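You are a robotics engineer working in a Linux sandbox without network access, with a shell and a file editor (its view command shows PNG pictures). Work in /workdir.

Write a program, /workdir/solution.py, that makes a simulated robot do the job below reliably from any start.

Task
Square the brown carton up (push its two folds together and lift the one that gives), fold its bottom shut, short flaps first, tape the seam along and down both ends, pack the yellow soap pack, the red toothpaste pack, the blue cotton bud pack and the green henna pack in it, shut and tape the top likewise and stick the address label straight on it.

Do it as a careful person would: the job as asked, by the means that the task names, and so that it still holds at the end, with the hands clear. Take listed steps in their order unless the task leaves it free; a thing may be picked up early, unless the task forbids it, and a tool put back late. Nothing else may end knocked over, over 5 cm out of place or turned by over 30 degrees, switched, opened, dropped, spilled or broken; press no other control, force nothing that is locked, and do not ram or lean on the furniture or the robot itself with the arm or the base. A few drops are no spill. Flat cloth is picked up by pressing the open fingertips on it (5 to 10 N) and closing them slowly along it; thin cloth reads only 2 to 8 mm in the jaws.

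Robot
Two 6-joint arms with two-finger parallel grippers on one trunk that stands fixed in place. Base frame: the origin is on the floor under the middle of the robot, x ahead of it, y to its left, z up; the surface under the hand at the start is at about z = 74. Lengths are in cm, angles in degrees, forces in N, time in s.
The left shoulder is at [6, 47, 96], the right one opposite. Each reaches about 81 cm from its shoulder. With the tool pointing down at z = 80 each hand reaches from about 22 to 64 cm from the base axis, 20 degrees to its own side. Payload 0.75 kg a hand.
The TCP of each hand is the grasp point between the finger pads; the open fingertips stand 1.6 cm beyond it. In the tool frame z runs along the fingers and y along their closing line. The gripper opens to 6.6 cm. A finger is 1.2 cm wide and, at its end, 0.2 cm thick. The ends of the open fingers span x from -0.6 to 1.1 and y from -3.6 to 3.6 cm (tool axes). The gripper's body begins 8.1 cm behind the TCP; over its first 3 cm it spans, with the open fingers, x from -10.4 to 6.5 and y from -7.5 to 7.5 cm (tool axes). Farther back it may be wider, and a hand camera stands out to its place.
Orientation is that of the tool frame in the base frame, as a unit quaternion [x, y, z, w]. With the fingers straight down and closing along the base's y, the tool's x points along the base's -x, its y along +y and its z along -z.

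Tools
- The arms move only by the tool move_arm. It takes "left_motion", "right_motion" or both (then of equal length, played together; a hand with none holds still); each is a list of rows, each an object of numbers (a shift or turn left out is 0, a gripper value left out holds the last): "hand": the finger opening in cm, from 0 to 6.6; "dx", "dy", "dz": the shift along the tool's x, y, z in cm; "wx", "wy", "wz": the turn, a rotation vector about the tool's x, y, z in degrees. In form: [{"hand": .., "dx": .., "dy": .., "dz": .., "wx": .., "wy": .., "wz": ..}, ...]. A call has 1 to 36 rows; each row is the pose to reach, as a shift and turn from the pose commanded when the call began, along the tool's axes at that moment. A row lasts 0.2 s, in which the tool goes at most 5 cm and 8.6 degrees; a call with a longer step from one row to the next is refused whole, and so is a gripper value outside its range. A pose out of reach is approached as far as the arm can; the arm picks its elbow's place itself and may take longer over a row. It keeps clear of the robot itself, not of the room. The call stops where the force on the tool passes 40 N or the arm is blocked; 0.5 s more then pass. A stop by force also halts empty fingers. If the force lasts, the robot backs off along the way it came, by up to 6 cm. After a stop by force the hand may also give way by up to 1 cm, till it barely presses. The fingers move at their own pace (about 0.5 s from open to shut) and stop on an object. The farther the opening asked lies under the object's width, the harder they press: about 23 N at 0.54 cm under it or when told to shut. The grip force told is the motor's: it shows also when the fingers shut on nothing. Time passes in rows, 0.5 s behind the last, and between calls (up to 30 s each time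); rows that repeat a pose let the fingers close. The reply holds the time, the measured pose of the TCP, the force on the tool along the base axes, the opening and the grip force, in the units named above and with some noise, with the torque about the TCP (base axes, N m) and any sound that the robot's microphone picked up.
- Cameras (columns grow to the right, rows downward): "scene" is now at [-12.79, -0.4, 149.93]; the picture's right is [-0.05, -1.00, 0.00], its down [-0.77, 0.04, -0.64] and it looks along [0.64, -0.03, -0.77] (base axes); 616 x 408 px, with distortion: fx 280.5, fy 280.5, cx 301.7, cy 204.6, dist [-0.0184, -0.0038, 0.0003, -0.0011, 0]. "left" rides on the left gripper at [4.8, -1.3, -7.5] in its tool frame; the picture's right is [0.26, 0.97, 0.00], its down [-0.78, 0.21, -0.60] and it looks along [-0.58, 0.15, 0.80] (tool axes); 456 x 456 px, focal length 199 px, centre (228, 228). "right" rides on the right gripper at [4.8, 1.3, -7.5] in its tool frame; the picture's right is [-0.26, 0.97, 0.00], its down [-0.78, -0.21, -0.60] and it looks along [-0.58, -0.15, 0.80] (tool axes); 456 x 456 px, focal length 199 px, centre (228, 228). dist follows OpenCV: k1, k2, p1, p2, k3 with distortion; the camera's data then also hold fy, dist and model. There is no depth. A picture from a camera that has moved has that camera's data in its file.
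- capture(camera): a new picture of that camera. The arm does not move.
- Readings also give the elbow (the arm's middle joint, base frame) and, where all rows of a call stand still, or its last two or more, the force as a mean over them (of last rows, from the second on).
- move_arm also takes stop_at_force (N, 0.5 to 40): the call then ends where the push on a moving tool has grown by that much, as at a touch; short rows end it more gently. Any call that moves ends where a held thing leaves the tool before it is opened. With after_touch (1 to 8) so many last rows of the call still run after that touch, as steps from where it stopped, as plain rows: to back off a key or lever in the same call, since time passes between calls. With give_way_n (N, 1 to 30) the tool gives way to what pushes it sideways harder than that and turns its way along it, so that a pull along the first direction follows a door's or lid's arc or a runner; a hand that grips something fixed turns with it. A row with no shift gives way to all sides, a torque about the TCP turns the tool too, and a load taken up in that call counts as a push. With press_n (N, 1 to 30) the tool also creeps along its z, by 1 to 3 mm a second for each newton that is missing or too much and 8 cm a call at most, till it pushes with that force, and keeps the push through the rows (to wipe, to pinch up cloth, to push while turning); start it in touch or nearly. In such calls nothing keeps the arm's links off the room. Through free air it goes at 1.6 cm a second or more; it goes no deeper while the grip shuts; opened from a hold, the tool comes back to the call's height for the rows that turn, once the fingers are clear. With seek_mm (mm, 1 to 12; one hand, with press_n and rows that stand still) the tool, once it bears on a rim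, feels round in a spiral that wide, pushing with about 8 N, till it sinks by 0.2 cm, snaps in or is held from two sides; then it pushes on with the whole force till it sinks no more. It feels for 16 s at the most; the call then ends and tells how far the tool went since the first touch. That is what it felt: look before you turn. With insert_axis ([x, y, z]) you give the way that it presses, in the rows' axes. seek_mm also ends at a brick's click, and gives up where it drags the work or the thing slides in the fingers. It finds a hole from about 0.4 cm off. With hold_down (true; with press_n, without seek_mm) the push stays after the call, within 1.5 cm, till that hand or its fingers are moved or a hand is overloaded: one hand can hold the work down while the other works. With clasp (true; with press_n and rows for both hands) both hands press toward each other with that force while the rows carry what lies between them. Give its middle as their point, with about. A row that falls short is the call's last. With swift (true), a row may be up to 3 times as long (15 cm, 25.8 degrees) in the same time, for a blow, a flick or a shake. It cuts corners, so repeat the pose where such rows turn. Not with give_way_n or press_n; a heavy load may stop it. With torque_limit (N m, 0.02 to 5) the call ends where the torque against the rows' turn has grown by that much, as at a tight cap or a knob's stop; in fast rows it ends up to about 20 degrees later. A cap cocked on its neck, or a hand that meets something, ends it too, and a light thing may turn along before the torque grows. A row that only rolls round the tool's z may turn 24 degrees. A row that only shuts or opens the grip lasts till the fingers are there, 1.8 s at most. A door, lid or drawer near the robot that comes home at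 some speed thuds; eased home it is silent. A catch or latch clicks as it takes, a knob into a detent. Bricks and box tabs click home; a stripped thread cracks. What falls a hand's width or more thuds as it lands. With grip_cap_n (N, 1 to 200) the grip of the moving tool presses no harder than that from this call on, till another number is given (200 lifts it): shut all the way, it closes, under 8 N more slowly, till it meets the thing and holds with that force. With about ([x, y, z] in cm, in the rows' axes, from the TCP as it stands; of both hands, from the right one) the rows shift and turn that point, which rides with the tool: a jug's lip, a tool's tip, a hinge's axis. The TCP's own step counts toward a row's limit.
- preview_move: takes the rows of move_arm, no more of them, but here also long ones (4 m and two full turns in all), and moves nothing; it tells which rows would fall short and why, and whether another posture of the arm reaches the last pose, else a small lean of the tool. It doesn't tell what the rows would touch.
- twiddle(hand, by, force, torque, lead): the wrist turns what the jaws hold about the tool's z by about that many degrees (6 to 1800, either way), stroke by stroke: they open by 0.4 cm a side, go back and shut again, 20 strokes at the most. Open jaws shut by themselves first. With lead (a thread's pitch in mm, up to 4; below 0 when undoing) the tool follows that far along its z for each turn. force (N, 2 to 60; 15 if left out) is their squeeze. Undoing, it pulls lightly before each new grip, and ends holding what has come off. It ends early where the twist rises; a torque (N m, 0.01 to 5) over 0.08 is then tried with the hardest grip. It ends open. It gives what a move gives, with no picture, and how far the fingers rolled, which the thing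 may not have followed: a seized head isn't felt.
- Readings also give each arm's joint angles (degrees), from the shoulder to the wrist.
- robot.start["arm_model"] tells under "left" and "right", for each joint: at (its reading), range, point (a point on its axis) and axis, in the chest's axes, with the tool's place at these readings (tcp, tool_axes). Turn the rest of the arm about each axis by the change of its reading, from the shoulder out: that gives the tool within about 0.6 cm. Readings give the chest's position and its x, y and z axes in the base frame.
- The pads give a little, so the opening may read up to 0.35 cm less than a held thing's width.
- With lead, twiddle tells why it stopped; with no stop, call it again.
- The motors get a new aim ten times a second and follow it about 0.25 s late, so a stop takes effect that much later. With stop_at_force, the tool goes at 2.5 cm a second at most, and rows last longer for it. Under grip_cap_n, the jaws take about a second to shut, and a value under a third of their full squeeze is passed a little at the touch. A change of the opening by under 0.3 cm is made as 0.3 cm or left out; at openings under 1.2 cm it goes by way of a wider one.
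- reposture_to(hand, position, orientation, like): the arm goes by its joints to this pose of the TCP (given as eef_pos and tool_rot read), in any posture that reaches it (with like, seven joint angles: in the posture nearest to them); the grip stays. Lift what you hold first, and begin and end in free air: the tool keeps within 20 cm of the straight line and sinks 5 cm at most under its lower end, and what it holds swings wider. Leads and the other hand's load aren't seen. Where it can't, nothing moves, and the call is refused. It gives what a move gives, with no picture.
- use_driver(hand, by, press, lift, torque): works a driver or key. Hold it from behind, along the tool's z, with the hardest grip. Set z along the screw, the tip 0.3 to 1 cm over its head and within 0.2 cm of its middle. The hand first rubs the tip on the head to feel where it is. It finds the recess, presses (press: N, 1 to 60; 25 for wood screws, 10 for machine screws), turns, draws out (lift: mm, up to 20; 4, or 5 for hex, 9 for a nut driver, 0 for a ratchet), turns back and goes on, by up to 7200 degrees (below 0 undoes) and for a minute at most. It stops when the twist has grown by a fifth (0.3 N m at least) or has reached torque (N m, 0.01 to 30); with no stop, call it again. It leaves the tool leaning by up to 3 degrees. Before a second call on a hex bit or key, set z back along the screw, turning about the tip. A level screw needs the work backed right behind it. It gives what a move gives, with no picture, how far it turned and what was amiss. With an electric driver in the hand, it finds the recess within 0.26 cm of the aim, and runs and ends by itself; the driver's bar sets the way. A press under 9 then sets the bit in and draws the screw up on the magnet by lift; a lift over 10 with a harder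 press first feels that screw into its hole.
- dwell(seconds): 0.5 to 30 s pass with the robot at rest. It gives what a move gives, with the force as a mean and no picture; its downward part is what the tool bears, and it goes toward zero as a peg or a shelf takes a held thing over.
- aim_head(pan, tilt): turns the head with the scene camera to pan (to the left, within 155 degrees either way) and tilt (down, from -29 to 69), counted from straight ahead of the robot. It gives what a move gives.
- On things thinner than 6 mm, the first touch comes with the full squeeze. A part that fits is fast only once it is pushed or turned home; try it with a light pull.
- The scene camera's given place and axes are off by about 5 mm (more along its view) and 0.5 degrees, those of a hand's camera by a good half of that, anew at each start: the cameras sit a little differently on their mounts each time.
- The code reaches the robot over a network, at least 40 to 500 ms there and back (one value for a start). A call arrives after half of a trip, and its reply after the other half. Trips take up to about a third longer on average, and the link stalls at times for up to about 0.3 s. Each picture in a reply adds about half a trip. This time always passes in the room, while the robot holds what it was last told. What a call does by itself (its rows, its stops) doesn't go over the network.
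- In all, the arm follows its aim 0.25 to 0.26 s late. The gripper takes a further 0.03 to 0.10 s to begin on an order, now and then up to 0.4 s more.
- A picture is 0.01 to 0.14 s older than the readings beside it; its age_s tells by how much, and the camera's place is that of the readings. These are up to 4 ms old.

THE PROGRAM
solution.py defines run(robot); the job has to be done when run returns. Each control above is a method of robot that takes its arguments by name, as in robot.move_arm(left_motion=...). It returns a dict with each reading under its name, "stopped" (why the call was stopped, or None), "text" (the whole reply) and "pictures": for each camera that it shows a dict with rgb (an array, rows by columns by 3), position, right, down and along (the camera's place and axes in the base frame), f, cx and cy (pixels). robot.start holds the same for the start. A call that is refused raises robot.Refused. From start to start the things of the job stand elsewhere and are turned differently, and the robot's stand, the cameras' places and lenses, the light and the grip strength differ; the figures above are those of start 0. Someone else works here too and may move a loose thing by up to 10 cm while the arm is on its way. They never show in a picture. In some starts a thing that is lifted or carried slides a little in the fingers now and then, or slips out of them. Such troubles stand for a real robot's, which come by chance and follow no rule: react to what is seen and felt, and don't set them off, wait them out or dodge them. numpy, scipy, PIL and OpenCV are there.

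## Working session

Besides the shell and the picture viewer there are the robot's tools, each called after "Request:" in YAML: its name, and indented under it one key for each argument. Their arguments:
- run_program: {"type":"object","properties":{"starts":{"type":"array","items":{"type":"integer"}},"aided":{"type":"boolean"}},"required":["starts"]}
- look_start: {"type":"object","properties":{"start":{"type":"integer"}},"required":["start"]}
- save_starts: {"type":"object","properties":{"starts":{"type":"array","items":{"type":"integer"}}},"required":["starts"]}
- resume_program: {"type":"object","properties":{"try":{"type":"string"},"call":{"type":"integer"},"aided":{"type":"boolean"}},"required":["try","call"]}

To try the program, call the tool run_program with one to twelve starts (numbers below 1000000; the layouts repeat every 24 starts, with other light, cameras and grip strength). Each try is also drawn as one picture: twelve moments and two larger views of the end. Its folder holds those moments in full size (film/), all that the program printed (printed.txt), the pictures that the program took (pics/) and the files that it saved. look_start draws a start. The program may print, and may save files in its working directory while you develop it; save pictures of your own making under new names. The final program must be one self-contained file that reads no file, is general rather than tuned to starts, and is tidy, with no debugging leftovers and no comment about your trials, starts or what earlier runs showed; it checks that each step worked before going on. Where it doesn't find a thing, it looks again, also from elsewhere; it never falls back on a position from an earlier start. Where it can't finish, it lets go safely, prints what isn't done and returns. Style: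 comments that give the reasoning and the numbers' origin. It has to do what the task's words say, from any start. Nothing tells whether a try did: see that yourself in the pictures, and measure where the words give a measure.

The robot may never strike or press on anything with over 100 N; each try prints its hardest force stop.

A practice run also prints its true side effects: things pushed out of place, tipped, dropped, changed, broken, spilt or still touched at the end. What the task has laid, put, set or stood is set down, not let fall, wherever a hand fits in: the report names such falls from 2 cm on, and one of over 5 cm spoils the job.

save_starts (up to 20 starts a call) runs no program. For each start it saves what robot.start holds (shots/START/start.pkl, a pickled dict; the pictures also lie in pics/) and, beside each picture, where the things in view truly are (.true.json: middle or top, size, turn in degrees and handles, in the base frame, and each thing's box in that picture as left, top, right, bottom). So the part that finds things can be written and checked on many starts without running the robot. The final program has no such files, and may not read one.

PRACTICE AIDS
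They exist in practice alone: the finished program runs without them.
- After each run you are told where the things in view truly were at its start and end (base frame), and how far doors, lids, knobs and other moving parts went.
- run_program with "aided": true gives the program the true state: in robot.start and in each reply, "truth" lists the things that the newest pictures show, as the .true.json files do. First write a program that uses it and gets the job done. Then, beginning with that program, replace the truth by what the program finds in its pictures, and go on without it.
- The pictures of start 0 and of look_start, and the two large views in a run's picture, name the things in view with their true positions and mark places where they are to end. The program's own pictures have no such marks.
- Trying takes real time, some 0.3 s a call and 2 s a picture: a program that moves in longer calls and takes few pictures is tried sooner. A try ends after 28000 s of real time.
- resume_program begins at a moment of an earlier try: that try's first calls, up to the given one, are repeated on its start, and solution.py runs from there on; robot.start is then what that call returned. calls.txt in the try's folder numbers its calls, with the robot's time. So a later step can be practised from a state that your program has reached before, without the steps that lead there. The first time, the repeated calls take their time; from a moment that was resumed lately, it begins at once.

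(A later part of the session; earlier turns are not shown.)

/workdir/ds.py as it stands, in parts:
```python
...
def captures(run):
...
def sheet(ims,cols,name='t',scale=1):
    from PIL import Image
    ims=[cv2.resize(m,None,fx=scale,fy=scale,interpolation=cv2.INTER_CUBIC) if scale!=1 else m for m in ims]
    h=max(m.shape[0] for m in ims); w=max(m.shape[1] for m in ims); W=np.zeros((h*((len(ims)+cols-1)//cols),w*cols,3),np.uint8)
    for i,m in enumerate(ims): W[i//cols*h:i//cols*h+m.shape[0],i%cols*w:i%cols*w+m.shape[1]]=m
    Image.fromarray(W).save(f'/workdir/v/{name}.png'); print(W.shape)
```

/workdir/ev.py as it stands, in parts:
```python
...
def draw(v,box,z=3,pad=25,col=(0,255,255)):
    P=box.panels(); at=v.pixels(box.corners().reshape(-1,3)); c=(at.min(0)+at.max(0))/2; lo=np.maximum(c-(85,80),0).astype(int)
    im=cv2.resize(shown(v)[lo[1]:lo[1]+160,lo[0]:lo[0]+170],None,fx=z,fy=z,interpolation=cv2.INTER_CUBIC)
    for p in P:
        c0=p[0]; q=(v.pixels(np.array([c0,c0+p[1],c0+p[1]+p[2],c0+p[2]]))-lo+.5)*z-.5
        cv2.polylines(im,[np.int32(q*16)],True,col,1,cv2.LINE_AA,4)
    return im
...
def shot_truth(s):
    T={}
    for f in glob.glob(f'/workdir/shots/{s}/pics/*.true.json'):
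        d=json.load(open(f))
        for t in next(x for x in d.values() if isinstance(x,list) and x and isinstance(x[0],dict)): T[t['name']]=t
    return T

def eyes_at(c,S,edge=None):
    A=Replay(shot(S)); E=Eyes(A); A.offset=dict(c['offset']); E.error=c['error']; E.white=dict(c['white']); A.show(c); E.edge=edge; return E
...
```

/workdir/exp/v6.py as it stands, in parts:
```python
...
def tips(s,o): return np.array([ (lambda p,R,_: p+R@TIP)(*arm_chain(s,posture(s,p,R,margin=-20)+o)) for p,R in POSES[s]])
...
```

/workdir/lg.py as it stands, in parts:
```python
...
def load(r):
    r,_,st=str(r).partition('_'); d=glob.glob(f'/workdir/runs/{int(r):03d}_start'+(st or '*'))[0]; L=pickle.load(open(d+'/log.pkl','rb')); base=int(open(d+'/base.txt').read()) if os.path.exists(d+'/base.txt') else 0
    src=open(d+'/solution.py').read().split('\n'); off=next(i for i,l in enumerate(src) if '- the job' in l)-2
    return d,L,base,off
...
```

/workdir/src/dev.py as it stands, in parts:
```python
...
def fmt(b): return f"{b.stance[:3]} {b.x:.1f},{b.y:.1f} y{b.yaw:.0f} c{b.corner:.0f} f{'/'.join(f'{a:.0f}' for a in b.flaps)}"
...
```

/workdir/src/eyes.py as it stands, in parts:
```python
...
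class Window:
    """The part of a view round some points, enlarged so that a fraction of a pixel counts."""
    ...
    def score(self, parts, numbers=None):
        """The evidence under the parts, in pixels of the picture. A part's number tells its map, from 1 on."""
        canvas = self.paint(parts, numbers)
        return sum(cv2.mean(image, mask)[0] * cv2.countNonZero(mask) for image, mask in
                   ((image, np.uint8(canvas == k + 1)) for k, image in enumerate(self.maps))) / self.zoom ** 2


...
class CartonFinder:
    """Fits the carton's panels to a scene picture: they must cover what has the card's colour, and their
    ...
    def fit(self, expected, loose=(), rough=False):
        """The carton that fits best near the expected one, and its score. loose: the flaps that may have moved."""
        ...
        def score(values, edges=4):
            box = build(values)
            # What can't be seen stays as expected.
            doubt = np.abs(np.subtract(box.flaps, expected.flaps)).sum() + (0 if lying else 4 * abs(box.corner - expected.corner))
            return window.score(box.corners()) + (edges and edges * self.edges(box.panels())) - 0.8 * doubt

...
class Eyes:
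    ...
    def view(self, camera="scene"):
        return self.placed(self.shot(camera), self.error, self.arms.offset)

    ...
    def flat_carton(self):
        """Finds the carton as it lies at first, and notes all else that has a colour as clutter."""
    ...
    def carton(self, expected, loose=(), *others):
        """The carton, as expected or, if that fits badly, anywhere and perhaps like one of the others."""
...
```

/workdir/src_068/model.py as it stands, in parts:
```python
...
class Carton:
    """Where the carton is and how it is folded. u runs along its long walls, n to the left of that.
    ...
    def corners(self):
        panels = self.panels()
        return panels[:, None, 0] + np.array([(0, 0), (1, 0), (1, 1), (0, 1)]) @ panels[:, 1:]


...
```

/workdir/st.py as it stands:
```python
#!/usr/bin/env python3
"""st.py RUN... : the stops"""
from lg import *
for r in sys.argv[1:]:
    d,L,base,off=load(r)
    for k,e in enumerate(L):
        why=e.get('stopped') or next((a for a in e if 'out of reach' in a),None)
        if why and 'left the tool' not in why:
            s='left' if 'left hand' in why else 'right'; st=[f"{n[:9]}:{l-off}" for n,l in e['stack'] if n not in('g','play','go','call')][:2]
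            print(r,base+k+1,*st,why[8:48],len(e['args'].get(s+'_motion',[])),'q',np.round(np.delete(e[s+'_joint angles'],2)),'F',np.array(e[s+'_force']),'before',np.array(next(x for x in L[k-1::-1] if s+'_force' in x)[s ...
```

Request:
run_program:
  starts: [0,5,9,10,11,12,13,16]
  aided: true

```text
start 0: the program ran to its end; ended at 1029 s after 418 calls; force stops 0; side effects: none; picture: runs/071_start0/film.png
truly, at the start (base frame, cm): brown carton middle [39.5, 2.9, 74.2], turned -87.0 degrees; yellow soap pack middle [30.3, 21.8, 76.4], turned 0.0 degrees; brown carton inside top [35.3, 2.7, 81.8], turned -87.0 degrees; red toothpaste pack middle [32.6, 30.8, 76.4], turned 0.0 degrees; blue cotton bud pack middle [47.8, 30.8, 76.6], turned 0.0 degrees; green henna pack middle [45.3, 21.8, 76.5], turned 0.0 degrees; address label middle [41.5, -48.3, 82.3], turned -94.0 degrees; beige parts board middle [38.8, 25.8, 74.4], turned -90.0 degrees; brown carton back bottom flap middle [31.6, -12.5, 75.1], turned to 0.0 degrees (shut 90.0, open 0.0); brown carton left wall middle [39.4, 6.4, 74.8], turned to 2.0 degrees (shut 90.0, open 0.0); brown carton front bottom flap middle [30.9, 2.5, 74.2], turned to 0.0 degrees (shut 90.0, open 0.0); brown carton left bottom flap middle [31.1, 6.0, 74.8], turned to 0.0 degrees (shut 90.0, open 0.0); brown carton left top flap middle [47.6, 6.8, 74.8], turned to 0.0 degrees (shut 90.0, open 0.0); brown carton back wall middle [40.2, -12.0, 75.1], turned to 178.0 degrees (shut 90.0, open 0.0); brown carton front top flap middle [48.2, 3.3, 74.2], turned to 0.0 degrees (shut 90.0, open 0.0); brown carton back top flap middle [48.9, -11.6, 75.1], turned to 0.0 degrees (shut 90.0, open 0.0)
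truly, at the end (base frame, cm): brown carton middle [42.2, -15.0, 79.0], turned 179.0 degrees; yellow soap pack middle [40.5, -3.8, 76.2], turned -5.0 degrees; brown carton inside top [42.3, -7.3, 74.8], turned 179.0 degrees; red toothpaste pack middle [39.4, -10.8, 76.3], turned -1.0 degrees; blue cotton bud pack middle [40.7, -2.8, 79.6], turned -8.0 degrees; green henna pack middle [39.9, -10.8, 79.6], turned -1.0 degrees; address label middle [41.5, -48.3, 82.3], turned -94.0 degrees; black parts board middle [38.5, -41.1, 74.4], turned -94.0 degrees; label feeder middle [44.1, -48.4, 78.5], turned -94.0 degrees; red tape gun middle [39.9, -33.3, 77.7], turned -1.0 degrees; yellow t-shirt middle [61.9, 46.2, 77.4], its own corners (two of the hem, then the upper outer ends) [[57.9, 44.0, 74.5], [61.6, 43.8, 74.6], [68.2, 38.3, 74.5], [61.7, 52.3, 77.8]], the middle of its top edge [66.5, 48.5, 74.6], 19% lying open; beige parts board middle [38.8, 25.8, 74.4], turned -90.0 degrees; white wash tub middle [61.8, 45.0, 78.0], turned -90.0 degrees; brown carton front top flap middle [42.2, -11.2, 83.8], turned to 90.3 degrees (shut 90.0, open 0.0); brown carton front bottom flap middle [42.2, -11.2, 74.2], turned to 90.0 degrees (shut 90.0, open 0.0); brown carton right top flap middle [34.8, -7.2, 83.4], turned to 90.0 degrees (shut 90.0, open 0.0)
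truly, parts that move: brown carton back bottom flap turns from 90 (shut) to 0 (open) degrees: 0 at the start, 0 to 91.3 on the way, 90 at the end; brown carton left wall turns from 90 (shut) to 0 (open) degrees: 2 at the start, 2 to 135 on the way, 88.8 at the end; brown carton front bottom flap turns from 90 (shut) to 0 (open) degrees: 0 at the start, 0 to 91.1 on the way, 90 at the end; brown carton left bottom flap turns from 90 (shut) to 0 (open) degrees: 0 at the start, 0 to 172 on the way, 89.7 at the end; brown carton left top flap turns from 90 (shut) to 0 (open) degrees: 0 at the start, 0 to 168.9 on the way, 101.3 at the end; brown carton back wall turns from 90 (shut) to 0 (open) degrees: 178 at the start, 45 to 178 on the way, 91.2 at the end; brown carton front top flap turns from 90 (shut) to 0 (open) degrees: 0 at the start, -98 to 91.3 on the way, 90.3 at the end; brown carton back top flap turns from 90 (shut) to 0 (open) degrees: 0 at the start, -107.2 to 90.6 on the way, 90.3 at the end
#0@0 cal 0.83 #1@44 #2@94 #3@109 #4@121 taping: right hand out of reach, approached as far as the arm can
   bot 38.9,-11.2 y-32 c90 f96/95/60/78 TRUE bot 38.7,-10.7 y-32 c89 f96/95/60/91 t0
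#5@179 #6@195 #7@301 taping: right hand out of reach, approached as far as the arm can
#8@397 #9@412 FAILED right hand out of reach, approached as far as the arm can

start 5: the program ran to its end; ended at 966 s after 450 calls; force stops 0; side effects: none; picture: runs/071_start5/film.png
truly, at the start (base frame, cm): brown carton middle [45.8, 5.7, 74.2], turned -76.0 degrees; yellow soap pack middle [42.7, 26.1, 76.4], turned 0.0 degrees; brown carton inside top [41.8, 4.7, 81.8], turned -76.0 degrees; red toothpaste pack middle [45.1, 35.1, 76.4], turned 0.0 degrees; blue cotton bud pack middle [60.3, 35.0, 76.6], turned 0.0 degrees; green henna pack middle [57.7, 26.0, 76.5], turned 0.0 degrees; address label middle [55.3, -46.7, 82.3], turned -85.0 degrees; brown carton back bottom flap middle [41.1, -11.0, 75.1], turned to 0.0 degrees (shut 90.0, open 0.0); brown carton front bottom flap middle [37.5, 3.6, 74.2], turned to 0.0 degrees (shut 90.0, open 0.0); brown carton left bottom flap middle [37.0, 7.1, 74.8], turned to 0.0 degrees (shut 90.0, open 0.0); brown carton back wall middle [49.5, -8.9, 75.1], turned to 178.0 degrees (shut 90.0, open 0.0); brown carton left wall middle [45.0, 9.1, 74.8], turned to 2.0 degrees (shut 90.0, open 0.0); brown carton back top flap middle [57.8, -6.8, 75.1], turned to 0.0 degrees (shut 90.0, open 0.0); brown carton front top flap middle [54.2, 7.8, 74.2], turned to 0.0 degrees (shut 90.0, open 0.0); brown carton left top flap middle [53.0, 11.1, 74.8], turned to 0.0 degrees (shut 90.0, open 0.0); beige parts board middle [51.3, 30.0, 74.4], turned -90.0 degrees
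truly, at the end (base frame, cm): brown carton middle [42.6, -15.2, 79.0], turned 179.0 degrees; yellow soap pack middle [40.9, -4.1, 76.2], turned -7.0 degrees; red toothpaste pack middle [40.8, -10.9, 76.3], turned -1.0 degrees; blue cotton bud pack middle [40.6, -2.9, 79.6], turned -6.0 degrees; green henna pack middle [40.5, -10.8, 79.6], turned -2.0 degrees; address label middle [43.2, -10.6, 84.0], turned -91.0 degrees; red tape gun middle [51.0, -33.6, 77.7], turned 4.0 degrees; black parts board middle [51.2, -40.1, 74.4], turned -85.0 degrees; label feeder middle [57.9, -46.5, 78.5], turned -85.0 degrees; brown carton front top flap middle [42.7, -11.4, 83.8], turned to 90.3 degrees (shut 90.0, open 0.0); brown carton right top flap middle [35.3, -7.3, 83.4], turned to 90.0 degrees (shut 90.0, open 0.0); beige parts board middle [51.3, 30.0, 74.4], turned -90.0 degrees; brown carton left top flap middle [50.2, -7.7, 82.5], turned to 104.1 degrees (shut 90.0, open 0.0); brown carton front bottom flap middle [42.7, -11.4, 74.2], turned to 90.0 degrees (shut 90.0, open 0.0); brown carton back top flap middle [42.7, -3.7, 83.8], turned to 90.2 degrees (shut 90.0, open 0.0); brown carton right wall middle [31.5, -7.3, 79.0], turned to 89.2 degrees (shut 90.0, open 0.0)
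truly, parts that move: brown carton back bottom flap turns from 90 (shut) to 0 (open) degrees: 0 at the start, 0 to 91.4 on the way, 90 at the end; brown carton front bottom flap turns from 90 (shut) to 0 (open) degrees: 0 at the start, 0 to 91.2 on the way, 90 at the end; brown carton left bottom flap turns from 90 (shut) to 0 (open) degrees: 0 at the start, 0 to 172 on the way, 89.7 at the end; brown carton back wall turns from 90 (shut) to 0 (open) degrees: 178 at the start, 45 to 178 on the way, 90.8 at the end; brown carton left wall turns from 90 (shut) to 0 (open) degrees: 2 at the start, 2 to 135 on the way, 89.2 at the end; brown carton back top flap turns from 90 (shut) to 0 (open) degrees: 0 at the start, -102.8 to 91 on the way, 90.2 at the end; brown carton front top flap turns from 90 (shut) to 0 (open) degrees: 0 at the start, -96.7 to 91.4 on the way, 90.3 at the end; brown carton left top flap turns from 90 (shut) to 0 (open) degrees: 0 at the start, 0 to 172 on the way, 104.1 at the end
#0@0 cal 0.91 #1@44 #2@94 #3@109 #4@121 tail ############. 1 #5@177 #6@193 #7@312 tail ############# 1 #8@409 #9@424 label [ 0.4 -3.6 -1.2]
DONE

start 9: the program ran to its end; ended at 875 s after 426 calls; force stops 0; side effects: none; picture: runs/071_start9/film.png
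truly, at the start (base frame, cm): brown carton middle [44.8, 6.8, 74.2], turned -91.0 degrees; yellow soap pack middle [40.3, 26.8, 76.4], turned 0.0 degrees; brown carton inside top [40.6, 6.9, 81.8], turned -91.0 degrees; red toothpaste pack middle [42.6, 35.8, 76.4], turned 0.0 degrees; blue cotton bud pack middle [57.8, 35.8, 76.6], turned 0.0 degrees; green henna pack middle [55.3, 26.8, 76.5], turned 0.0 degrees; address label middle [52.7, -47.1, 82.3], turned -99.0 degrees; brown carton back bottom flap middle [35.8, -7.9, 75.1], turned to 0.0 degrees (shut 90.0, open 0.0); brown carton back wall middle [44.4, -8.2, 75.1], turned to 178.0 degrees (shut 90.0, open 0.0); brown carton front bottom flap middle [36.1, 7.0, 74.2], turned to 0.0 degrees (shut 90.0, open 0.0); brown carton left bottom flap middle [36.6, 10.5, 74.8], turned to 0.0 degrees (shut 90.0, open 0.0); brown carton back top flap middle [53.0, -8.4, 75.1], turned to 0.0 degrees (shut 90.0, open 0.0); brown carton left wall middle [44.9, 10.3, 74.8], turned to 2.0 degrees (shut 90.0, open 0.0); beige parts board middle [48.8, 30.8, 74.4], turned -90.0 degrees; brown carton front top flap middle [53.4, 6.6, 74.2], turned to 0.0 degrees (shut 90.0, open 0.0); brown carton left top flap middle [53.1, 10.1, 74.8], turned to 0.0 degrees (shut 90.0, open 0.0)
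truly, at the end (base frame, cm): brown carton middle [42.6, -15.7, 79.0], turned -180.0 degrees; yellow soap pack middle [40.2, -5.0, 76.2], turned 1.0 degrees; brown carton inside top [42.5, -8.1, 74.8], turned -180.0 degrees; red toothpaste pack middle [40.3, -11.6, 76.3], turned 1.0 degrees; blue cotton bud pack middle [40.4, -4.7, 79.6], turned 0.0 degrees; green henna pack middle [40.1, -11.5, 79.6], turned 0.0 degrees; address label middle [42.4, -11.6, 84.0], turned -85.0 degrees; red tape gun middle [51.7, -32.7, 77.7], turned -9.0 degrees; label feeder middle [55.3, -47.6, 78.5], turned -99.0 degrees; black parts board middle [50.4, -39.7, 74.4], turned -99.0 degrees; brown carton front top flap middle [42.5, -11.9, 83.8], turned to 90.3 degrees (shut 90.0, open 0.0); beige parts board middle [48.8, 30.8, 74.4], turned -90.0 degrees; brown carton right top flap middle [35.1, -8.1, 83.4], turned to 90.0 degrees (shut 90.0, open 0.0); brown carton left top flap middle [49.9, -8.0, 82.7], turned to 100.9 degrees (shut 90.0, open 0.0); brown carton front bottom flap middle [42.5, -11.9, 74.2], turned to 90.0 degrees (shut 90.0, open 0.0); brown carton back top flap middle [42.4, -4.2, 83.8], turned to 90.2 degrees (shut 90.0, open 0.0)
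truly, parts that move: brown carton back bottom flap turns from 90 (shut) to 0 (open) degrees: 0 at the start, 0 to 91.5 on the way, 90 at the end; brown carton back wall turns from 90 (shut) to 0 (open) degrees: 178 at the start, 45 to 178 on the way, 90.5 at the end; brown carton front bottom flap turns from 90 (shut) to 0 (open) degrees: 0 at the start, 0 to 91.2 on the way, 90 at the end; brown carton left bottom flap turns from 90 (shut) to 0 (open) degrees: 0 at the start, 0 to 172 on the way, 89.7 at the end; brown carton back top flap turns from 90 (shut) to 0 (open) degrees: 0 at the start, -100.4 to 90.8 on the way, 90.2 at the end; brown carton left wall turns from 90 (shut) to 0 (open) degrees: 2 at the start, 2 to 135 on the way, 89.5 at the end; brown carton front top flap turns from 90 (shut) to 0 (open) degrees: 0 at the start, -99.9 to 91.4 on the way, 90.3 at the end; brown carton left top flap turns from 90 (shut) to 0 (open) degrees: 0 at the start, 0 to 168.8 on the way, 100.9 at the end
#0@0 cal 0.83 #1@44 #2@94 #3@109 #4@121 tail ############. 1 #5@175 #6@191 #7@293 tail ############# 1 #8@385 #9@400    address l off [0.2 0.1 0. ] -5
label [-0.1 -3.9  2.8]
DONE

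start 10: the program ran to its end; ended at 696 s after 343 calls; force stops 0; side effects: none; picture: runs/071_start10/film.png
truly, at the start (base frame, cm): brown carton middle [43.6, 6.1, 74.2], turned -76.0 degrees; yellow soap pack middle [40.3, 26.8, 76.4], turned 0.0 degrees; brown carton inside top [39.5, 5.0, 81.8], turned -76.0 degrees; red toothpaste pack middle [42.6, 35.8, 76.4], turned 0.0 degrees; blue cotton bud pack middle [57.8, 35.8, 76.6], turned 0.0 degrees; green henna pack middle [55.3, 26.8, 76.5], turned 0.0 degrees; address label middle [53.3, -45.7, 82.3], turned -92.0 degrees; brown carton back bottom flap middle [39.0, -10.6, 75.1], turned to 0.0 degrees (shut 90.0, open 0.0); brown carton front bottom flap middle [35.3, 3.9, 74.2], turned to 0.0 degrees (shut 90.0, open 0.0); brown carton left bottom flap middle [34.8, 7.4, 74.8], turned to 0.0 degrees (shut 90.0, open 0.0); brown carton back wall middle [47.4, -8.4, 75.1], turned to 178.0 degrees (shut 90.0, open 0.0); brown carton left wall middle [42.7, 9.5, 74.8], turned to 2.0 degrees (shut 90.0, open 0.0); beige parts board middle [48.8, 30.8, 74.4], turned -90.0 degrees; brown carton back top flap middle [55.7, -6.3, 75.1], turned to 0.0 degrees (shut 90.0, open 0.0); brown carton front top flap middle [52.0, 8.2, 74.2], turned to 0.0 degrees (shut 90.0, open 0.0); brown carton left top flap middle [50.7, 11.5, 74.8], turned to 0.0 degrees (shut 90.0, open 0.0)
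truly, at the end (base frame, cm): brown carton middle [39.4, -17.1, 79.0], turned 178.0 degrees; yellow soap pack middle [37.6, -7.2, 76.3], turned 2.0 degrees; red toothpaste pack middle [42.6, 35.7, 76.4], turned 1.0 degrees; blue cotton bud pack middle [57.8, 35.8, 76.6], turned 0.0 degrees; green henna pack middle [55.3, 26.8, 76.5], turned 0.0 degrees; address label middle [53.3, -45.7, 82.3], turned -92.0 degrees; label feeder middle [55.9, -45.8, 78.5], turned -92.0 degrees; brown carton front top flap middle [39.2, -20.0, 86.2], turned to -50.2 degrees (shut 90.0, open 0.0); black parts board middle [50.1, -38.6, 74.4], turned -92.0 degrees; red tape gun middle [50.6, -31.6, 77.7], turned -3.0 degrees; beige parts board middle [48.8, 30.8, 74.4], turned -90.0 degrees; brown carton left top flap middle [50.6, -9.8, 87.2], turned to 0.0 degrees (shut 90.0, open 0.0); yellow t-shirt middle [71.9, 51.2, 77.4], its own corners (two of the hem, then the upper outer ends) [[67.9, 49.0, 74.5], [71.6, 48.8, 74.6], [78.2, 43.3, 74.5], [71.7, 57.3, 77.8]], the middle of its top edge [76.5, 53.5, 74.6], 19% lying open; brown carton right top flap middle [28.3, -8.9, 87.2], turned to 1.4 degrees (shut 90.0, open 0.0); white wash tub middle [71.8, 50.0, 78.0], turned -90.0 degrees; brown carton front bottom flap middle [39.5, -13.2, 74.2], turned to 90.4 degrees (shut 90.0, open 0.0)
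truly, parts that move: brown carton back bottom flap turns from 90 (shut) to 0 (open) degrees: 0 at the start, 0 to 90.9 on the way, 90.3 at the end; brown carton front bottom flap turns from 90 (shut) to 0 (open) degrees: 0 at the start, 0 to 90.7 on the way, 90.4 at the end; brown carton left bottom flap turns from 90 (shut) to 0 (open) degrees: 0 at the start, 0 to 172 on the way, 97.1 at the end; brown carton back wall turns from 90 (shut) to 0 (open) degrees: 178 at the start, 45 to 178 on the way, 92 at the end; brown carton left wall turns from 90 (shut) to 0 (open) degrees: 2 at the start, 2 to 135 on the way, 88 at the end; brown carton back top flap turns from 90 (shut) to 0 (open) degrees: 0 at the start, -101.6 to 1.8 on the way, -39.1 at the end; brown carton front top flap turns from 90 (shut) to 0 (open) degrees: 0 at the start, -100.7 to 3.9 on the way, -50.2 at the end; brown carton left top flap turns from 90 (shut) to 0 (open) degrees: 0 at the start, 0 to 0 on the way, 0 at the end
#0@0 cal 0.88 #1@44 #2@95 #3@110 #4@124 tail ###########.. 1 #5@179 #6@195 packing the toothpaste: the carton has been moved
   upr 38.9,-3.4 y-20 c92 f2/0/-53/-51 TRUE upr 38.9,-3.3 y-19 c90 f2/0/-39/-50 t0
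   upr 38.9,-3.4 y-20 c92 f2/0/-53/-51 TRUE upr 38.9,-3.3 y-20 c92 f2/0/-39/-50 t0
packing the toothpaste: the carton has been moved
packing the toothpaste: the carton has been moved
FAILED packing the toothpaste did not work

start 11: the program ran to its end; ended at 832 s after 410 calls; force stops 0; side effects: none; picture: runs/071_start11/film.png
truly, at the start (base frame, cm): brown carton middle [37.0, 5.7, 74.2], turned -87.0 degrees; yellow soap pack middle [31.5, 25.5, 76.4], turned -1.0 degrees; brown carton inside top [32.8, 5.5, 81.8], turned -87.0 degrees; red toothpaste pack middle [34.0, 34.4, 76.4], turned -1.0 degrees; blue cotton bud pack middle [49.2, 34.1, 76.6], turned -1.0 degrees; green henna pack middle [46.5, 25.2, 76.5], turned -1.0 degrees; address label middle [44.4, -47.0, 82.3], turned -92.0 degrees; brown carton back wall middle [37.8, -9.3, 75.1], turned to 178.0 degrees (shut 90.0, open 0.0); brown carton back bottom flap middle [29.2, -9.7, 75.1], turned to 0.0 degrees (shut 90.0, open 0.0); brown carton back top flap middle [46.4, -8.8, 75.1], turned to 0.0 degrees (shut 90.0, open 0.0); brown carton front bottom flap middle [28.4, 5.3, 74.2], turned to 0.0 degrees (shut 90.0, open 0.0); beige parts board middle [40.1, 29.3, 74.4], turned -91.0 degrees; brown carton left wall middle [36.9, 9.2, 74.8], turned to 2.0 degrees (shut 90.0, open 0.0); brown carton left bottom flap middle [28.6, 8.8, 74.8], turned to 0.0 degrees (shut 90.0, open 0.0); brown carton front top flap middle [45.7, 6.1, 74.2], turned to 0.0 degrees (shut 90.0, open 0.0); brown carton left top flap middle [45.1, 9.6, 74.8], turned to 0.0 degrees (shut 90.0, open 0.0)
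truly, at the end (base frame, cm): brown carton middle [43.1, -15.9, 79.0], turned 179.0 degrees; yellow soap pack middle [41.9, -4.6, 76.2], turned -3.0 degrees; brown carton inside top [43.3, -8.3, 74.8], turned 179.0 degrees; red toothpaste pack middle [40.4, -11.9, 76.3], turned -1.0 degrees; blue cotton bud pack middle [40.7, -4.4, 79.6], turned -7.0 degrees; green henna pack middle [40.8, -11.6, 79.6], turned -3.0 degrees; address label middle [44.4, -47.0, 82.3], turned -92.0 degrees; black parts board middle [41.2, -39.9, 74.4], turned -92.0 degrees; label feeder middle [47.0, -47.1, 78.5], turned -92.0 degrees; red tape gun middle [41.7, -33.2, 77.7], turned -2.0 degrees; beige parts board middle [40.1, 29.3, 74.4], turned -91.0 degrees; yellow t-shirt middle [61.9, 51.2, 77.4], its own corners (two of the hem, then the upper outer ends) [[57.9, 49.0, 74.5], [61.6, 48.8, 74.6], [68.2, 43.3, 74.5], [61.7, 57.3, 77.8]], the middle of its top edge [66.5, 53.5, 74.6], 19% lying open; white wash tub middle [61.8, 50.0, 78.0], turned -90.0 degrees; brown carton front top flap middle [43.2, -12.1, 83.8], turned to 90.3 degrees (shut 90.0, open 0.0); brown carton front bottom flap middle [43.2, -12.1, 74.2], turned to 90.0 degrees (shut 90.0, open 0.0); brown carton right top flap middle [35.6, -7.9, 83.4], turned to 90.0 degrees (shut 90.0, open 0.0)
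truly, parts that move: brown carton back wall turns from 90 (shut) to 0 (open) degrees: 178 at the start, 45 to 178 on the way, 92.5 at the end; brown carton back bottom flap turns from 90 (shut) to 0 (open) degrees: 0 at the start, 0 to 90.7 on the way, 90 at the end; brown carton back top flap turns from 90 (shut) to 0 (open) degrees: 0 at the start, -102.5 to 90.4 on the way, 90.3 at the end; brown carton front bottom flap turns from 90 (shut) to 0 (open) degrees: 0 at the start, 0 to 90.7 on the way, 90 at the end; brown carton left wall turns from 90 (shut) to 0 (open) degrees: 2 at the start, 2 to 135 on the way, 87.5 at the end; brown carton left bottom flap turns from 90 (shut) to 0 (open) degrees: 0 at the start, 0 to 172 on the way, 89.7 at the end; brown carton front top flap turns from 90 (shut) to 0 (open) degrees: 0 at the start, -99 to 90.8 on the way, 90.3 at the end; brown carton left top flap turns from 90 (shut) to 0 (open) degrees: 0 at the start, 0 to 172 on the way, 104.1 at the end
#0@0 cal 0.84 #1@44 #2@94 #3@109 #4@121 tail ############. 1 #5@175 #6@191 #7@294 tail ############# 1 #8@389    upr 42.3,-8.0 y-1 c94 f90/90/90/90 TRUE upr 43.1,-8.2 y-1 c90 f90/104/90/90 t0
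#9@404 FAILED right hand out of reach, approached as far as the arm can

start 12: the program ran to its end; ended at 985 s after 487 calls; force stops 0; side effects: none; picture: runs/071_start12/film.png
truly, at the start (base frame, cm): brown carton middle [38.3, 0.5, 74.2], turned -63.0 degrees; yellow soap pack middle [35.3, 21.8, 76.4], turned 0.0 degrees; brown carton inside top [34.6, -1.4, 81.8], turned -63.0 degrees; red toothpaste pack middle [37.6, 30.8, 76.4], turned 0.0 degrees; blue cotton bud pack middle [52.8, 30.8, 76.6], turned 0.0 degrees; green henna pack middle [50.3, 21.8, 76.5], turned 0.0 degrees; address label middle [47.4, -50.4, 82.3], turned -86.0 degrees; beige parts board middle [43.8, 25.8, 74.4], turned -90.0 degrees; brown carton back bottom flap middle [37.3, -16.8, 75.1], turned to 0.0 degrees (shut 90.0, open 0.0); brown carton front bottom flap middle [30.6, -3.4, 74.2], turned to 0.0 degrees (shut 90.0, open 0.0); brown carton back wall middle [45.0, -12.9, 75.1], turned to 178.0 degrees (shut 90.0, open 0.0); brown carton left bottom flap middle [29.4, 0.0, 74.8], turned to 0.0 degrees (shut 90.0, open 0.0); brown carton left wall middle [36.8, 3.6, 74.8], turned to 2.0 degrees (shut 90.0, open 0.0); brown carton back top flap middle [52.8, -9.0, 75.1], turned to 0.0 degrees (shut 90.0, open 0.0); brown carton front top flap middle [46.1, 4.4, 74.2], turned to 0.0 degrees (shut 90.0, open 0.0); brown carton left top flap middle [44.2, 7.3, 74.8], turned to 0.0 degrees (shut 90.0, open 0.0)
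truly, at the end (base frame, cm): brown carton middle [43.2, -16.1, 79.0], turned 180.0 degrees; yellow soap pack middle [41.3, -4.6, 76.2], turned -3.0 degrees; red toothpaste pack middle [41.2, -12.2, 76.3], turned -1.0 degrees; blue cotton bud pack middle [41.3, -3.5, 79.6], turned -3.0 degrees; green henna pack middle [41.0, -11.9, 79.6], turned -2.0 degrees; address label middle [43.3, -10.9, 84.0], turned -89.0 degrees; red tape gun middle [42.8, -37.4, 77.7], turned 3.0 degrees; label feeder middle [50.0, -50.3, 78.5], turned -86.0 degrees; black parts board middle [43.4, -43.7, 74.4], turned -86.0 degrees; brown carton front top flap middle [43.3, -12.3, 83.8], turned to 90.3 degrees (shut 90.0, open 0.0); brown carton right top flap middle [35.6, -8.2, 83.4], turned to 90.0 degrees (shut 90.0, open 0.0); beige parts board middle [43.8, 25.8, 74.4], turned -90.0 degrees; brown carton left top flap middle [50.4, -8.6, 82.6], turned to 101.6 degrees (shut 90.0, open 0.0); brown carton front bottom flap middle [43.3, -12.3, 74.2], turned to 90.0 degrees (shut 90.0, open 0.0); yellow t-shirt middle [66.9, 46.2, 77.4], its own corners (two of the hem, then the upper outer ends) [[62.9, 44.0, 74.5], [66.6, 43.8, 74.6], [73.2, 38.3, 74.5], [66.7, 52.3, 77.8]], the middle of its top edge [71.5, 48.5, 74.6], 19% lying open; brown carton back top flap middle [42.7, -4.5, 83.8], turned to 90.1 degrees (shut 90.0, open 0.0)
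truly, parts that move: brown carton back bottom flap turns from 90 (shut) to 0 (open) degrees: 0 at the start, -0.1 to 90.8 on the way, 90 at the end; brown carton front bottom flap turns from 90 (shut) to 0 (open) degrees: 0 at the start, 0 to 90.7 on the way, 90 at the end; brown carton back wall turns from 90 (shut) to 0 (open) degrees: 178 at the start, 45 to 178 on the way, 92.5 at the end; brown carton left bottom flap turns from 90 (shut) to 0 (open) degrees: 0 at the start, -0.2 to 172 on the way, 89.7 at the end; brown carton left wall turns from 90 (shut) to 0 (open) degrees: 2 at the start, 2 to 135 on the way, 87.5 at the end; brown carton back top flap turns from 90 (shut) to 0 (open) degrees: 0 at the start, -100.9 to 90.5 on the way, 90.1 at the end; brown carton front top flap turns from 90 (shut) to 0 (open) degrees: 0 at the start, -102 to 91 on the way, 90.3 at the end; brown carton left top flap turns from 90 (shut) to 0 (open) degrees: 0 at the start, 0 to 169.7 on the way, 101.6 at the end
#0@0 cal 0.88 #1@44 squaring the carton up: the carton came up flat
squaring the carton up: the carton came up flat
#2@149 #3@164 #4@180 tail ###########.. 1 #5@234 #6@250 #7@352 tail ############# 1 #8@446 #9@461    upr 42.5,-7.9 y0 c92 f91/69/118/98 TRUE upr 43.0,-8.4 y1 c90 f90/102/90/90 t0
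label [ 0.3 -2.5  1.1]
DONE

start 13: the program ran to its end; ended at 538 s after 210 calls; force stops 0; side effects: none; picture: runs/071_start13/film.png
truly, at the start (base frame, cm): brown carton middle [41.3, 5.4, 74.2], turned -84.0 degrees; yellow soap pack middle [29.8, 25.4, 76.4], turned 2.0 degrees; brown carton inside top [37.1, 4.9, 81.8], turned -84.0 degrees; red toothpaste pack middle [31.8, 34.5, 76.4], turned 2.0 degrees; blue cotton bud pack middle [47.0, 35.0, 76.6], turned 2.0 degrees; green henna pack middle [44.8, 25.9, 76.5], turned 2.0 degrees; address label middle [48.9, -46.7, 82.3], turned -76.0 degrees; brown carton back bottom flap middle [34.3, -10.5, 75.1], turned to 0.0 degrees (shut 90.0, open 0.0); brown carton back wall middle [42.9, -9.5, 75.1], turned to 178.0 degrees (shut 90.0, open 0.0); brown carton front bottom flap middle [32.7, 4.4, 74.2], turned to 0.0 degrees (shut 90.0, open 0.0); brown carton left bottom flap middle [32.7, 7.9, 74.8], turned to 0.0 degrees (shut 90.0, open 0.0); brown carton left wall middle [40.9, 8.9, 74.8], turned to 2.0 degrees (shut 90.0, open 0.0); brown carton back top flap middle [51.5, -8.6, 75.1], turned to 0.0 degrees (shut 90.0, open 0.0); brown carton front top flap middle [49.8, 6.3, 74.2], turned to 0.0 degrees (shut 90.0, open 0.0); brown carton left top flap middle [49.1, 9.8, 74.8], turned to 0.0 degrees (shut 90.0, open 0.0); beige parts board middle [38.2, 29.7, 74.4], turned -88.0 degrees
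truly, at the end (base frame, cm): brown carton middle [35.5, -17.7, 86.4], turned -33.0 degrees; yellow soap pack middle [29.8, 25.4, 76.4], turned 2.0 degrees; brown carton inside top [39.6, -11.3, 90.6], turned -33.0 degrees; red toothpaste pack middle [31.8, 34.5, 76.4], turned 2.0 degrees; blue cotton bud pack middle [47.0, 35.0, 76.6], turned 2.0 degrees; green henna pack middle [44.8, 25.9, 76.5], turned 2.0 degrees; address label middle [48.9, -46.7, 82.3], turned -76.0 degrees; label feeder middle [51.4, -46.0, 78.5], turned -76.0 degrees; black parts board middle [43.8, -40.7, 74.4], turned -76.0 degrees; red tape gun middle [42.3, -32.7, 77.7], turned 16.0 degrees; brown carton front bottom flap middle [37.2, -15.2, 93.5], turned to 53.5 degrees (shut 90.0, open 0.0); beige parts board middle [38.2, 29.7, 74.4], turned -88.0 degrees; brown carton right bottom flap middle [46.3, -15.4, 89.8], turned to 104.8 degrees (shut 90.0, open 0.0); yellow t-shirt middle [61.9, 51.2, 77.4], its own corners (two of the hem, then the upper outer ends) [[57.9, 49.0, 74.5], [61.6, 48.8, 74.6], [68.2, 43.3, 74.5], [61.7, 57.3, 77.8]], the middle of its top edge [66.5, 53.5, 74.6], 19% lying open; brown carton right wall middle [49.4, -17.5, 86.4], turned to 87.3 degrees (shut 90.0, open 0.0); white wash tub middle [61.8, 50.0, 78.0], turned -90.0 degrees
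truly, parts that move: brown carton back bottom flap turns from 90 (shut) to 0 (open) degrees: 0 at the start, 0 to 90.7 on the way, 53.5 at the end; brown carton back wall turns from 90 (shut) to 0 (open) degrees: 178 at the start, 45 to 178 on the way, 92.7 at the end; brown carton front bottom flap turns from 90 (shut) to 0 (open) degrees: 0 at the start, 0 to 90.7 on the way, 53.5 at the end; brown carton left bottom flap turns from 90 (shut) to 0 (open) degrees: 0 at the start, 0 to 172 on the way, 104.9 at the end; brown carton left wall turns from 90 (shut) to 0 (open) degrees: 2 at the start, 2 to 135 on the way, 87.3 at the end; brown carton back top flap turns from 90 (shut) to 0 (open) degrees: 0 at the start, -2 to 2.2 on the way, -0.4 at the end; brown carton front top flap turns from 90 (shut) to 0 (open) degrees: 0 at the start, -1 to 3.2 on the way, 1.3 at the end; brown carton left top flap turns from 90 (shut) to 0 (open) degrees: 0 at the start, 0 to 0 on the way, 0 at the end
#0@0 cal 0.88 #1@44 #2@92 #3@107 #4@121 taping: right hand out of reach, approached as far as the arm can
taping: right hand out of reach, approached as far as the arm can
taping: right hand out of reach, approached as far as the arm can
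FAILED taping did not work

start 16: the program ran to its end; ended at 980 s after 456 calls; force stops 0; side effects: none; picture: runs/071_start16/film.png
truly, at the start (base frame, cm): brown carton middle [48.8, 4.1, 74.2], turned -100.0 degrees; yellow soap pack middle [49.5, 27.4, 76.4], turned 86.0 degrees; brown carton inside top [44.6, 4.8, 81.8], turned -100.0 degrees; red toothpaste pack middle [40.7, 30.4, 76.4], turned 86.0 degrees; blue cotton bud pack middle [41.8, 45.5, 76.6], turned 86.0 degrees; green henna pack middle [50.6, 42.4, 76.5], turned 86.0 degrees; address label middle [57.4, -49.4, 82.3], turned -93.0 degrees; brown carton back bottom flap middle [37.8, -9.2, 75.1], turned to 0.0 degrees (shut 90.0, open 0.0); brown carton front bottom flap middle [40.3, 5.6, 74.2], turned to 0.0 degrees (shut 90.0, open 0.0); brown carton back wall middle [46.3, -10.6, 75.1], turned to 178.0 degrees (shut 90.0, open 0.0); brown carton left bottom flap middle [41.2, 9.0, 74.8], turned to 0.0 degrees (shut 90.0, open 0.0); beige parts board middle [46.1, 36.2, 74.4], turned -4.0 degrees; brown carton left wall middle [49.4, 7.6, 74.8], turned to 2.0 degrees (shut 90.0, open 0.0); brown carton back top flap middle [54.8, -12.1, 75.1], turned to 0.0 degrees (shut 90.0, open 0.0); brown carton front top flap middle [57.3, 2.7, 74.2], turned to 0.0 degrees (shut 90.0, open 0.0); brown carton left top flap middle [57.5, 6.2, 74.8], turned to 0.0 degrees (shut 90.0, open 0.0)
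truly, at the end (base frame, cm): brown carton middle [43.1, -15.7, 79.0], turned 178.0 degrees; yellow soap pack middle [40.9, -4.3, 76.2], turned 178.0 degrees; red toothpaste pack middle [40.3, -11.7, 76.3], turned 179.0 degrees; blue cotton bud pack middle [42.8, -3.5, 79.5], turned 177.0 degrees; green henna pack middle [40.8, -11.6, 79.6], turned 177.0 degrees; address label middle [43.7, -10.9, 84.0], turned -92.0 degrees; red tape gun middle [55.0, -35.9, 77.7], turned -3.0 degrees; black parts board middle [54.2, -42.3, 74.4], turned -93.0 degrees; label feeder middle [60.0, -49.5, 78.5], turned -93.0 degrees; brown carton front top flap middle [43.2, -11.9, 83.8], turned to 90.3 degrees (shut 90.0, open 0.0); beige parts board middle [46.1, 36.2, 74.4], turned -4.0 degrees; brown carton right top flap middle [35.6, -7.7, 83.4], turned to 90.0 degrees (shut 90.0, open 0.0); brown carton left top flap middle [50.5, -8.4, 82.5], turned to 104.2 degrees (shut 90.0, open 0.0); brown carton front bottom flap middle [43.2, -11.9, 74.2], turned to 90.0 degrees (shut 90.0, open 0.0); brown carton back top flap middle [42.8, -4.2, 83.8], turned to 90.1 degrees (shut 90.0, open 0.0); brown carton left wall middle [54.2, -8.3, 79.0], turned to 87.4 degrees (shut 90.0, open 0.0)
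truly, parts that move: brown carton back bottom flap turns from 90 (shut) to 0 (open) degrees: 0 at the start, 0 to 90.7 on the way, 90 at the end; brown carton front bottom flap turns from 90 (shut) to 0 (open) degrees: 0 at the start, 0 to 90.7 on the way, 90 at the end; brown carton back wall turns from 90 (shut) to 0 (open) degrees: 178 at the start, 45 to 178 on the way, 92.6 at the end; brown carton left bottom flap turns from 90 (shut) to 0 (open) degrees: 0 at the start, 0 to 170.8 on the way, 89.7 at the end; brown carton left wall turns from 90 (shut) to 0 (open) degrees: 2 at the start, 2 to 135 on the way, 87.4 at the end; brown carton back top flap turns from 90 (shut) to 0 (open) degrees: 0 at the start, -103.6 to 90.4 on the way, 90.1 at the end; brown carton front top flap turns from 90 (shut) to 0 (open) degrees: 0 at the start, -102.2 to 90.7 on the way, 90.3 at the end; brown carton left top flap turns from 90 (shut) to 0 (open) degrees: 0 at the start, -2.5 to 172 on the way, 104.2 at the end
#0@0 cal 0.86 #1@44 #2@123 #3@138 #4@151 tail ############. 1 #5@205 #6@221    upr 40.1,-0.7 y-20 c94 f0/0/-54/-51 TRUE upr 40.6,-0.4 y-17 c90 f0/0/-52/-51 t1
#7@324 tail ############# 1 #8@416    upr 42.2,-8.3 y-2 c94 f90/90/90/90 TRUE upr 43.0,-8.0 y-1 c90 f90/104/90/90 t0
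#9@431    upr 42.3,-8.3 y-2 c94 f91/66/114/91 TRUE upr 43.0,-8.0 y-2 c93 f90/104/90/90 t0
label [ 0.9 -3.  -1.1]
DONE
```

```bash
cd /workdir; python3 st.py 71_0 71_11 71_13 71_10 71_12 | cut -c1-200; python3 - <<'P'
from lg import *
for r in ('71_0','71_11','71_13'):
    d,L,base,off=load(r)
    for k,e in enumerate(L):
        for a in e:
            if 'out of reach' in a: print(r,k+1,[f"{n[:9]}:{l-off}" for n,l in e['stack'] if n not in('g','play','go','call')][:3],str(e[a])[:200],np.array(e['right_eef_pos']),e['offset']['right'])
P
```

```text
71_0 172 put_gun_b:566 step:654 nd out of reach, approached as far as th 5 q [  45.   17.  160. -127.   54.   -2.] F [  4.4   2.9 -12.3] before [-4.7 -3.9  4.2]
71_0 176 withdraw:168 attempts:145 nd out of reach, approached as far as th 9 q [  45.   15.  160. -126.   54.   -3.] F [  4.7   5.  -10.2] before [  4.3   5.2 -10.1]
71_0 390 put_gun_b:566 step:654 nd out of reach, approached as far as th 5 q [  43.   12.  160. -128.   49.   -6.] F [ 4.3  2.8 -9.3] before [-5.  -2.7 11.1]
71_0 394 withdraw:168 attempts:145 nd out of reach, approached as far as th 8 q [  44.    7.  161. -127.   48.   -6.] F [  5.6   4.5 -11.7] before [ 5.   2.9 -5.5]
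71_0 418 settle:88 label:786 nd out of reach, approached as far as th 1 q [ -1.  18. 173.   7. -71.  92.] F [-1.1 -0.1  9.2] before [-4.2 -1.7  6. ]
71_11 410 settle:88 label:786 nd out of reach, approached as far as th 1 q [  7.  26. 169.   3. -81.  91.] F [-1.1 -2.4 10.2] before [-2.2 -2.6  6.9]
71_13 143 take_gun:529 step:649 nd out of reach, approached as far as th 10 q [  21.  -11.  149. -137.    1.  -41.] F [-1.3  7.4 -7.5] before [-6.2 -1.5  4.9]
71_13 144 withdraw:158 attempts:145 nd out of reach, approached as far as th 18 q [  19.  -12.  147. -125.   -0.  -54.] F [-11.3  -0.6  -1.5] before [-1.3  7.4 -7.5]
71_13 169 take_gun:529 step:649 nd out of reach, approached as far as th 10 q [  20.  -10.  149. -127.    2.  -52.] F [ 0.6  5.2 -5.8] before [-5.1 -2.2  9.7]
71_13 170 withdraw:158 attempts:145 nd out of reach, approached as far as th 19 q [  13.  -24.  131. -176.  -32.   -7.] F [  2.6   1.2 -13.6] before [ 0.6  5.2 -5.8]
71_13 197 take_gun:529 step:649 nd out of reach, approached as far as th 10 q [  19.   -9.  149. -145.    1.  -34.] F [ 0.7  6.3 -9.1] before [-2.4 -2.5  5.4]
71_13 198 withdraw:158 attempts:145 nd out of reach, approached as far as th 18 q [  16.  -10.  145. -138.   -0.  -44.] F [-10.4  -1.8  -2.8] before [ 0.7  6.3 -9.1]
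71_0 172 ['put_gun_b:566', 'step:654', 'attempts:142'] row 3 (row 3: the arm would meet the robot's body; short by 1.5 cm and 0.0 degrees) [ 34.  -37.4  81.8] [ 0.4  0.5 -0.4 -3.7 -0.  -0.6]
71_0 176 ['withdraw:168', 'attempts:145', 'tape:656'] row 1 (row 1: the arm would meet the robot's body; short by 0.5 cm and 0.0 degrees) [ 33.8 -37.6  82.4] [ 0.4  0.5 -0.4 -3.7 -0.  -0.6]
71_0 390 ['put_gun_b:566', 'step:654', 'attempts:142'] row 3 (row 3: the arm would meet the robot's body; short by 0.4 cm and 0.0 degrees) [ 34.1 -37.   82.6] [ 0.4  0.5 -0.4 -3.7 -0.  -0.6]
71_0 394 ['withdraw:168', 'attempts:145', 'tape:656'] row 2 (row 2: the arm would meet the robot's body; short by 1.8 cm and 0.0 degrees) [ 34.  -36.5  84.5] [ 0.4  0.5 -0.4 -3.7 -0.  -0.6]
71_0 418 ['settle:88', 'label:786', 'run:962'] row 1 (row 1: the arm would meet the robot's body; short by 0.6 cm and 1.0 degrees) [ 32.3 -49.7  83.5] [ 0.4  0.5 -0.4 -3.7 -0.  -0.6]
71_11 410 ['settle:88', 'label:786', 'run:962'] row 1 (row 1: the arm would meet the robot's body; short by 0.3 cm and 1.0 degrees) [ 35.1 -44.6  83.3] [-1.2 -0.4  0.6  3.4  0.9  1.2]
71_13 143 ['take_gun:529', 'step:649', 'attempts:142'] row 9 (row 9: the arm can't take that pose from this posture; short by 1.6 cm and 1.0 degrees) [ 37.5 -35.4  89.3] [-1.  -0.1 -0.1  1.3  1.5  0.6]
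71_13 144 ['withdraw:158', 'attempts:145', 'tape:656'] row 3 (row 3: the arm can't take that pose from this posture; short by 1.3 cm and 3.0 degrees) [ 39.2 -35.7  91.1] [-1.  -0.1 -0.1  1.3  1.5  0.6]
71_13 169 ['take_gun:529', 'step:649', 'attempts:142'] row 9 (row 9: the arm can't take that pose from this posture; short by 1.4 cm and 1.0 degrees) [ 37.5 -36.   88.8] [-1.  -0.1 -0.1  1.3  1.5  0.6]
71_13 170 ['withdraw:158', 'attempts:145', 'tape:656'] row 19 (row 19: joint 6 at its end (1 is at the shoulder); short by 1.1 cm and 1.0 degrees) [ 40.3 -38.7 102.4] [-1.  -0.1 -0.1  1.3  1.5  0.6]
71_13 197 ['take_gun:529', 'step:649', 'attempts:142'] row 9 (row 9: the arm can't take that pose from this posture; short by 1.6 cm and 1.0 degrees) [ 37.9 -35.9  88.9] [-1.  -0.1 -0.1  1.3  1.5  0.6]
71_13 198 ['withdraw:158', 'attempts:145', 'tape:656'] row 3 (row 3: the arm can't take that pose from this posture; short by 0.7 cm and 2.0 degrees) [ 40.3 -37.   90.7] [-1.  -0.1 -0.1  1.3  1.5  0.6]
```

```bash
cd /workdir && cat > mv.py <<'P'
#!/usr/bin/env python3
"""mv.py RUN : things that moved with no hand near"""
from lg import *
import re
for d in sorted(glob.glob(f'/workdir/runs/{int(sys.argv[1]):03d}_start*')):
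    r=sys.argv[1]+'_'+d.split('start')[-1]; d,L,base,off=load(r); last={}; tips=[]
    for k,e in enumerate(L):
        tips.append([np.array(e[s+'_eef_pos']) for s in('left','right') if s+'_eef_pos' in e])
        for t in e.get('truth',[]):
            n=t['name']
            if 'centre' not in t or n.startswith('brown carton '): continue
            c=np.array(t['centre'])
            if n in last and np.linalg.norm(c-last[n][0])>1:
                k0=last[n][1]; near=min((np.linalg.norm(p-q) for T in tips[max(k0-1,0):k+1] for p in T for q in (c,last[n][0])),default=99)
                if near>(22 if 'carton' in n or 'gun' in n else 12) and not('pack' in n and abs(c[1])<20): print(r,n,k0+1,k+1,last[n][0],c,round(near))
            last[n]=(c,k)
P
python3 mv.py 71; python3 mv.py 69; python3 - <<'P'
exec(open('/workdir/ev.py').read())
for s in range(20):
    T=shot_truth(s); print(s,*[(n[:5],np.round(T[n]['centre'][:2]).tolist(),T[n]['yaw']) for n in('address label','red tape gun') if n in T],end=' | ')
P
```

```text
69_4 yellow soap pack 78 79 [41.5 26.  76.4] [41.6 27.5 76.4] 15
0 ('addre', [42.0, -48.0], -94.0) | 1 ('addre', [54.0, -48.0], -96.0) | 2 ('addre', [47.0, -48.0], -90.0) | 3 ('addre', [55.0, -48.0], -93.0) ('red t', [52.0, -34.0], -3.0) | 4 ('addre', [56.0, -46.0], -82.0) ('red t', [51.0, -33.0], 8.0) | 5 ('addre', [55.0, -47.0], -85.0) | 6 ('addre', [46.0, -47.0], -90.0) | 7 ('addre', [48.0, -48.0], -88.0) ('red t', [44.0, -34.0], 2.0) | 8 ('addre', [46.0, -48.0], -90.0) | 9 ('addre', [53.0, -47.0], -99.0) | 10 ('addre', [53.0, -46.0], -92.0) | 11 ('addre', [44.0, -47.0], -92.0) | 12 ('addre', [47.0, -50.0], -86.0) | 13 ('addre', [49.0, -47.0], -76.0) | 14 ('addre', [55.0, -47.0], -83.0) | 15 ('addre', [47.0, -49.0], -95.0) | 16 ('addre', [57.0, -49.0],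 -93.0) | 17 ('addre', [44.0, -46.0], -94.0) | 18 ('addre', [55.0, -46.0], -83.0) | 19 ('addre', [52.0, -48.0], -90.0) | 
```

```bash
cd /workdir && cat > exp/a4.py <<'P'
exec(open('/workdir/ev.py').read())
ims=[]
for run,S in (('71_10',10),):
    C=captures(run); clut=None; box=None
    for c in C:
        if c['cam']!='scene' or c['offset'] is None: continue
        if c['who']=='flat_carton':
            E=eyes_at(c,S); E.flat_carton(); clut=E.clutter; continue
        if c['n']<205: continue
        E=eyes_at(c,S); E.clutter=clut
        if c['who']=='carton': box=E.carton(Carton(*c['expected']))
        if c['who']=='still_there' and box:
            v=E.view(); F=CartonFinder(v,clut,dark=0); f,_=F.fit(box,rough=True); W=Window(v,box.corners(),60,1,F.card)
            print(c['n'],fmt(box),fmt(f),W.score(f.corners()),W.score(box.corners()))
            if len(ims)<4: ims+=[draw(v,box,2),draw(v,f,2)]
sheet(ims,4)
P
python3 exp/a4.py
```

```text
212 upr 39.3,-3.1 y-21 c93 f0/0/0/0 upr 39.4,-3.2 y-19 c93 f0/0/0/0 5584.331603444224 5511.405796227829
233 upr 39.2,-3.2 y-21 c93 f0/0/-52/-51 upr 39.2,-3.2 y-21 c93 f0/0/-52/-51 6031.398828388152 6021.40084310943
255 upr 39.3,-3.1 y-21 c93 f0/0/-52/-51 upr 39.8,-9.0 y-7 c93 f0/0/-52/-51 5904.360927918364 1944.5274957114248
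270 upr 39.8,-8.8 y-6 c93 f0/0/-52/-51 upr 39.7,-8.9 y-7 c93 f0/0/-52/-51 7964.028245600782 7912.903197001878
294 upr 38.9,-3.4 y-20 c92 f2/0/-53/-51 upr 38.7,-4.9 y-13 c92 f2/0/-53/-51 5335.622244450663 4326.248874859132
309 upr 38.2,-5.1 y-13 c92 f2/0/-53/-51 upr 38.4,-5.0 y-14 c92 f2/0/-53/-51 7702.475609251513 7673.795885900643
333 upr 38.9,-3.2 y-19 c92 f0/2/-41/-52 upr 39.6,-9.4 y-2 c92 f0/2/-41/-52 5552.420590517366 1209.5950005620048
(320, 1360, 3)
```

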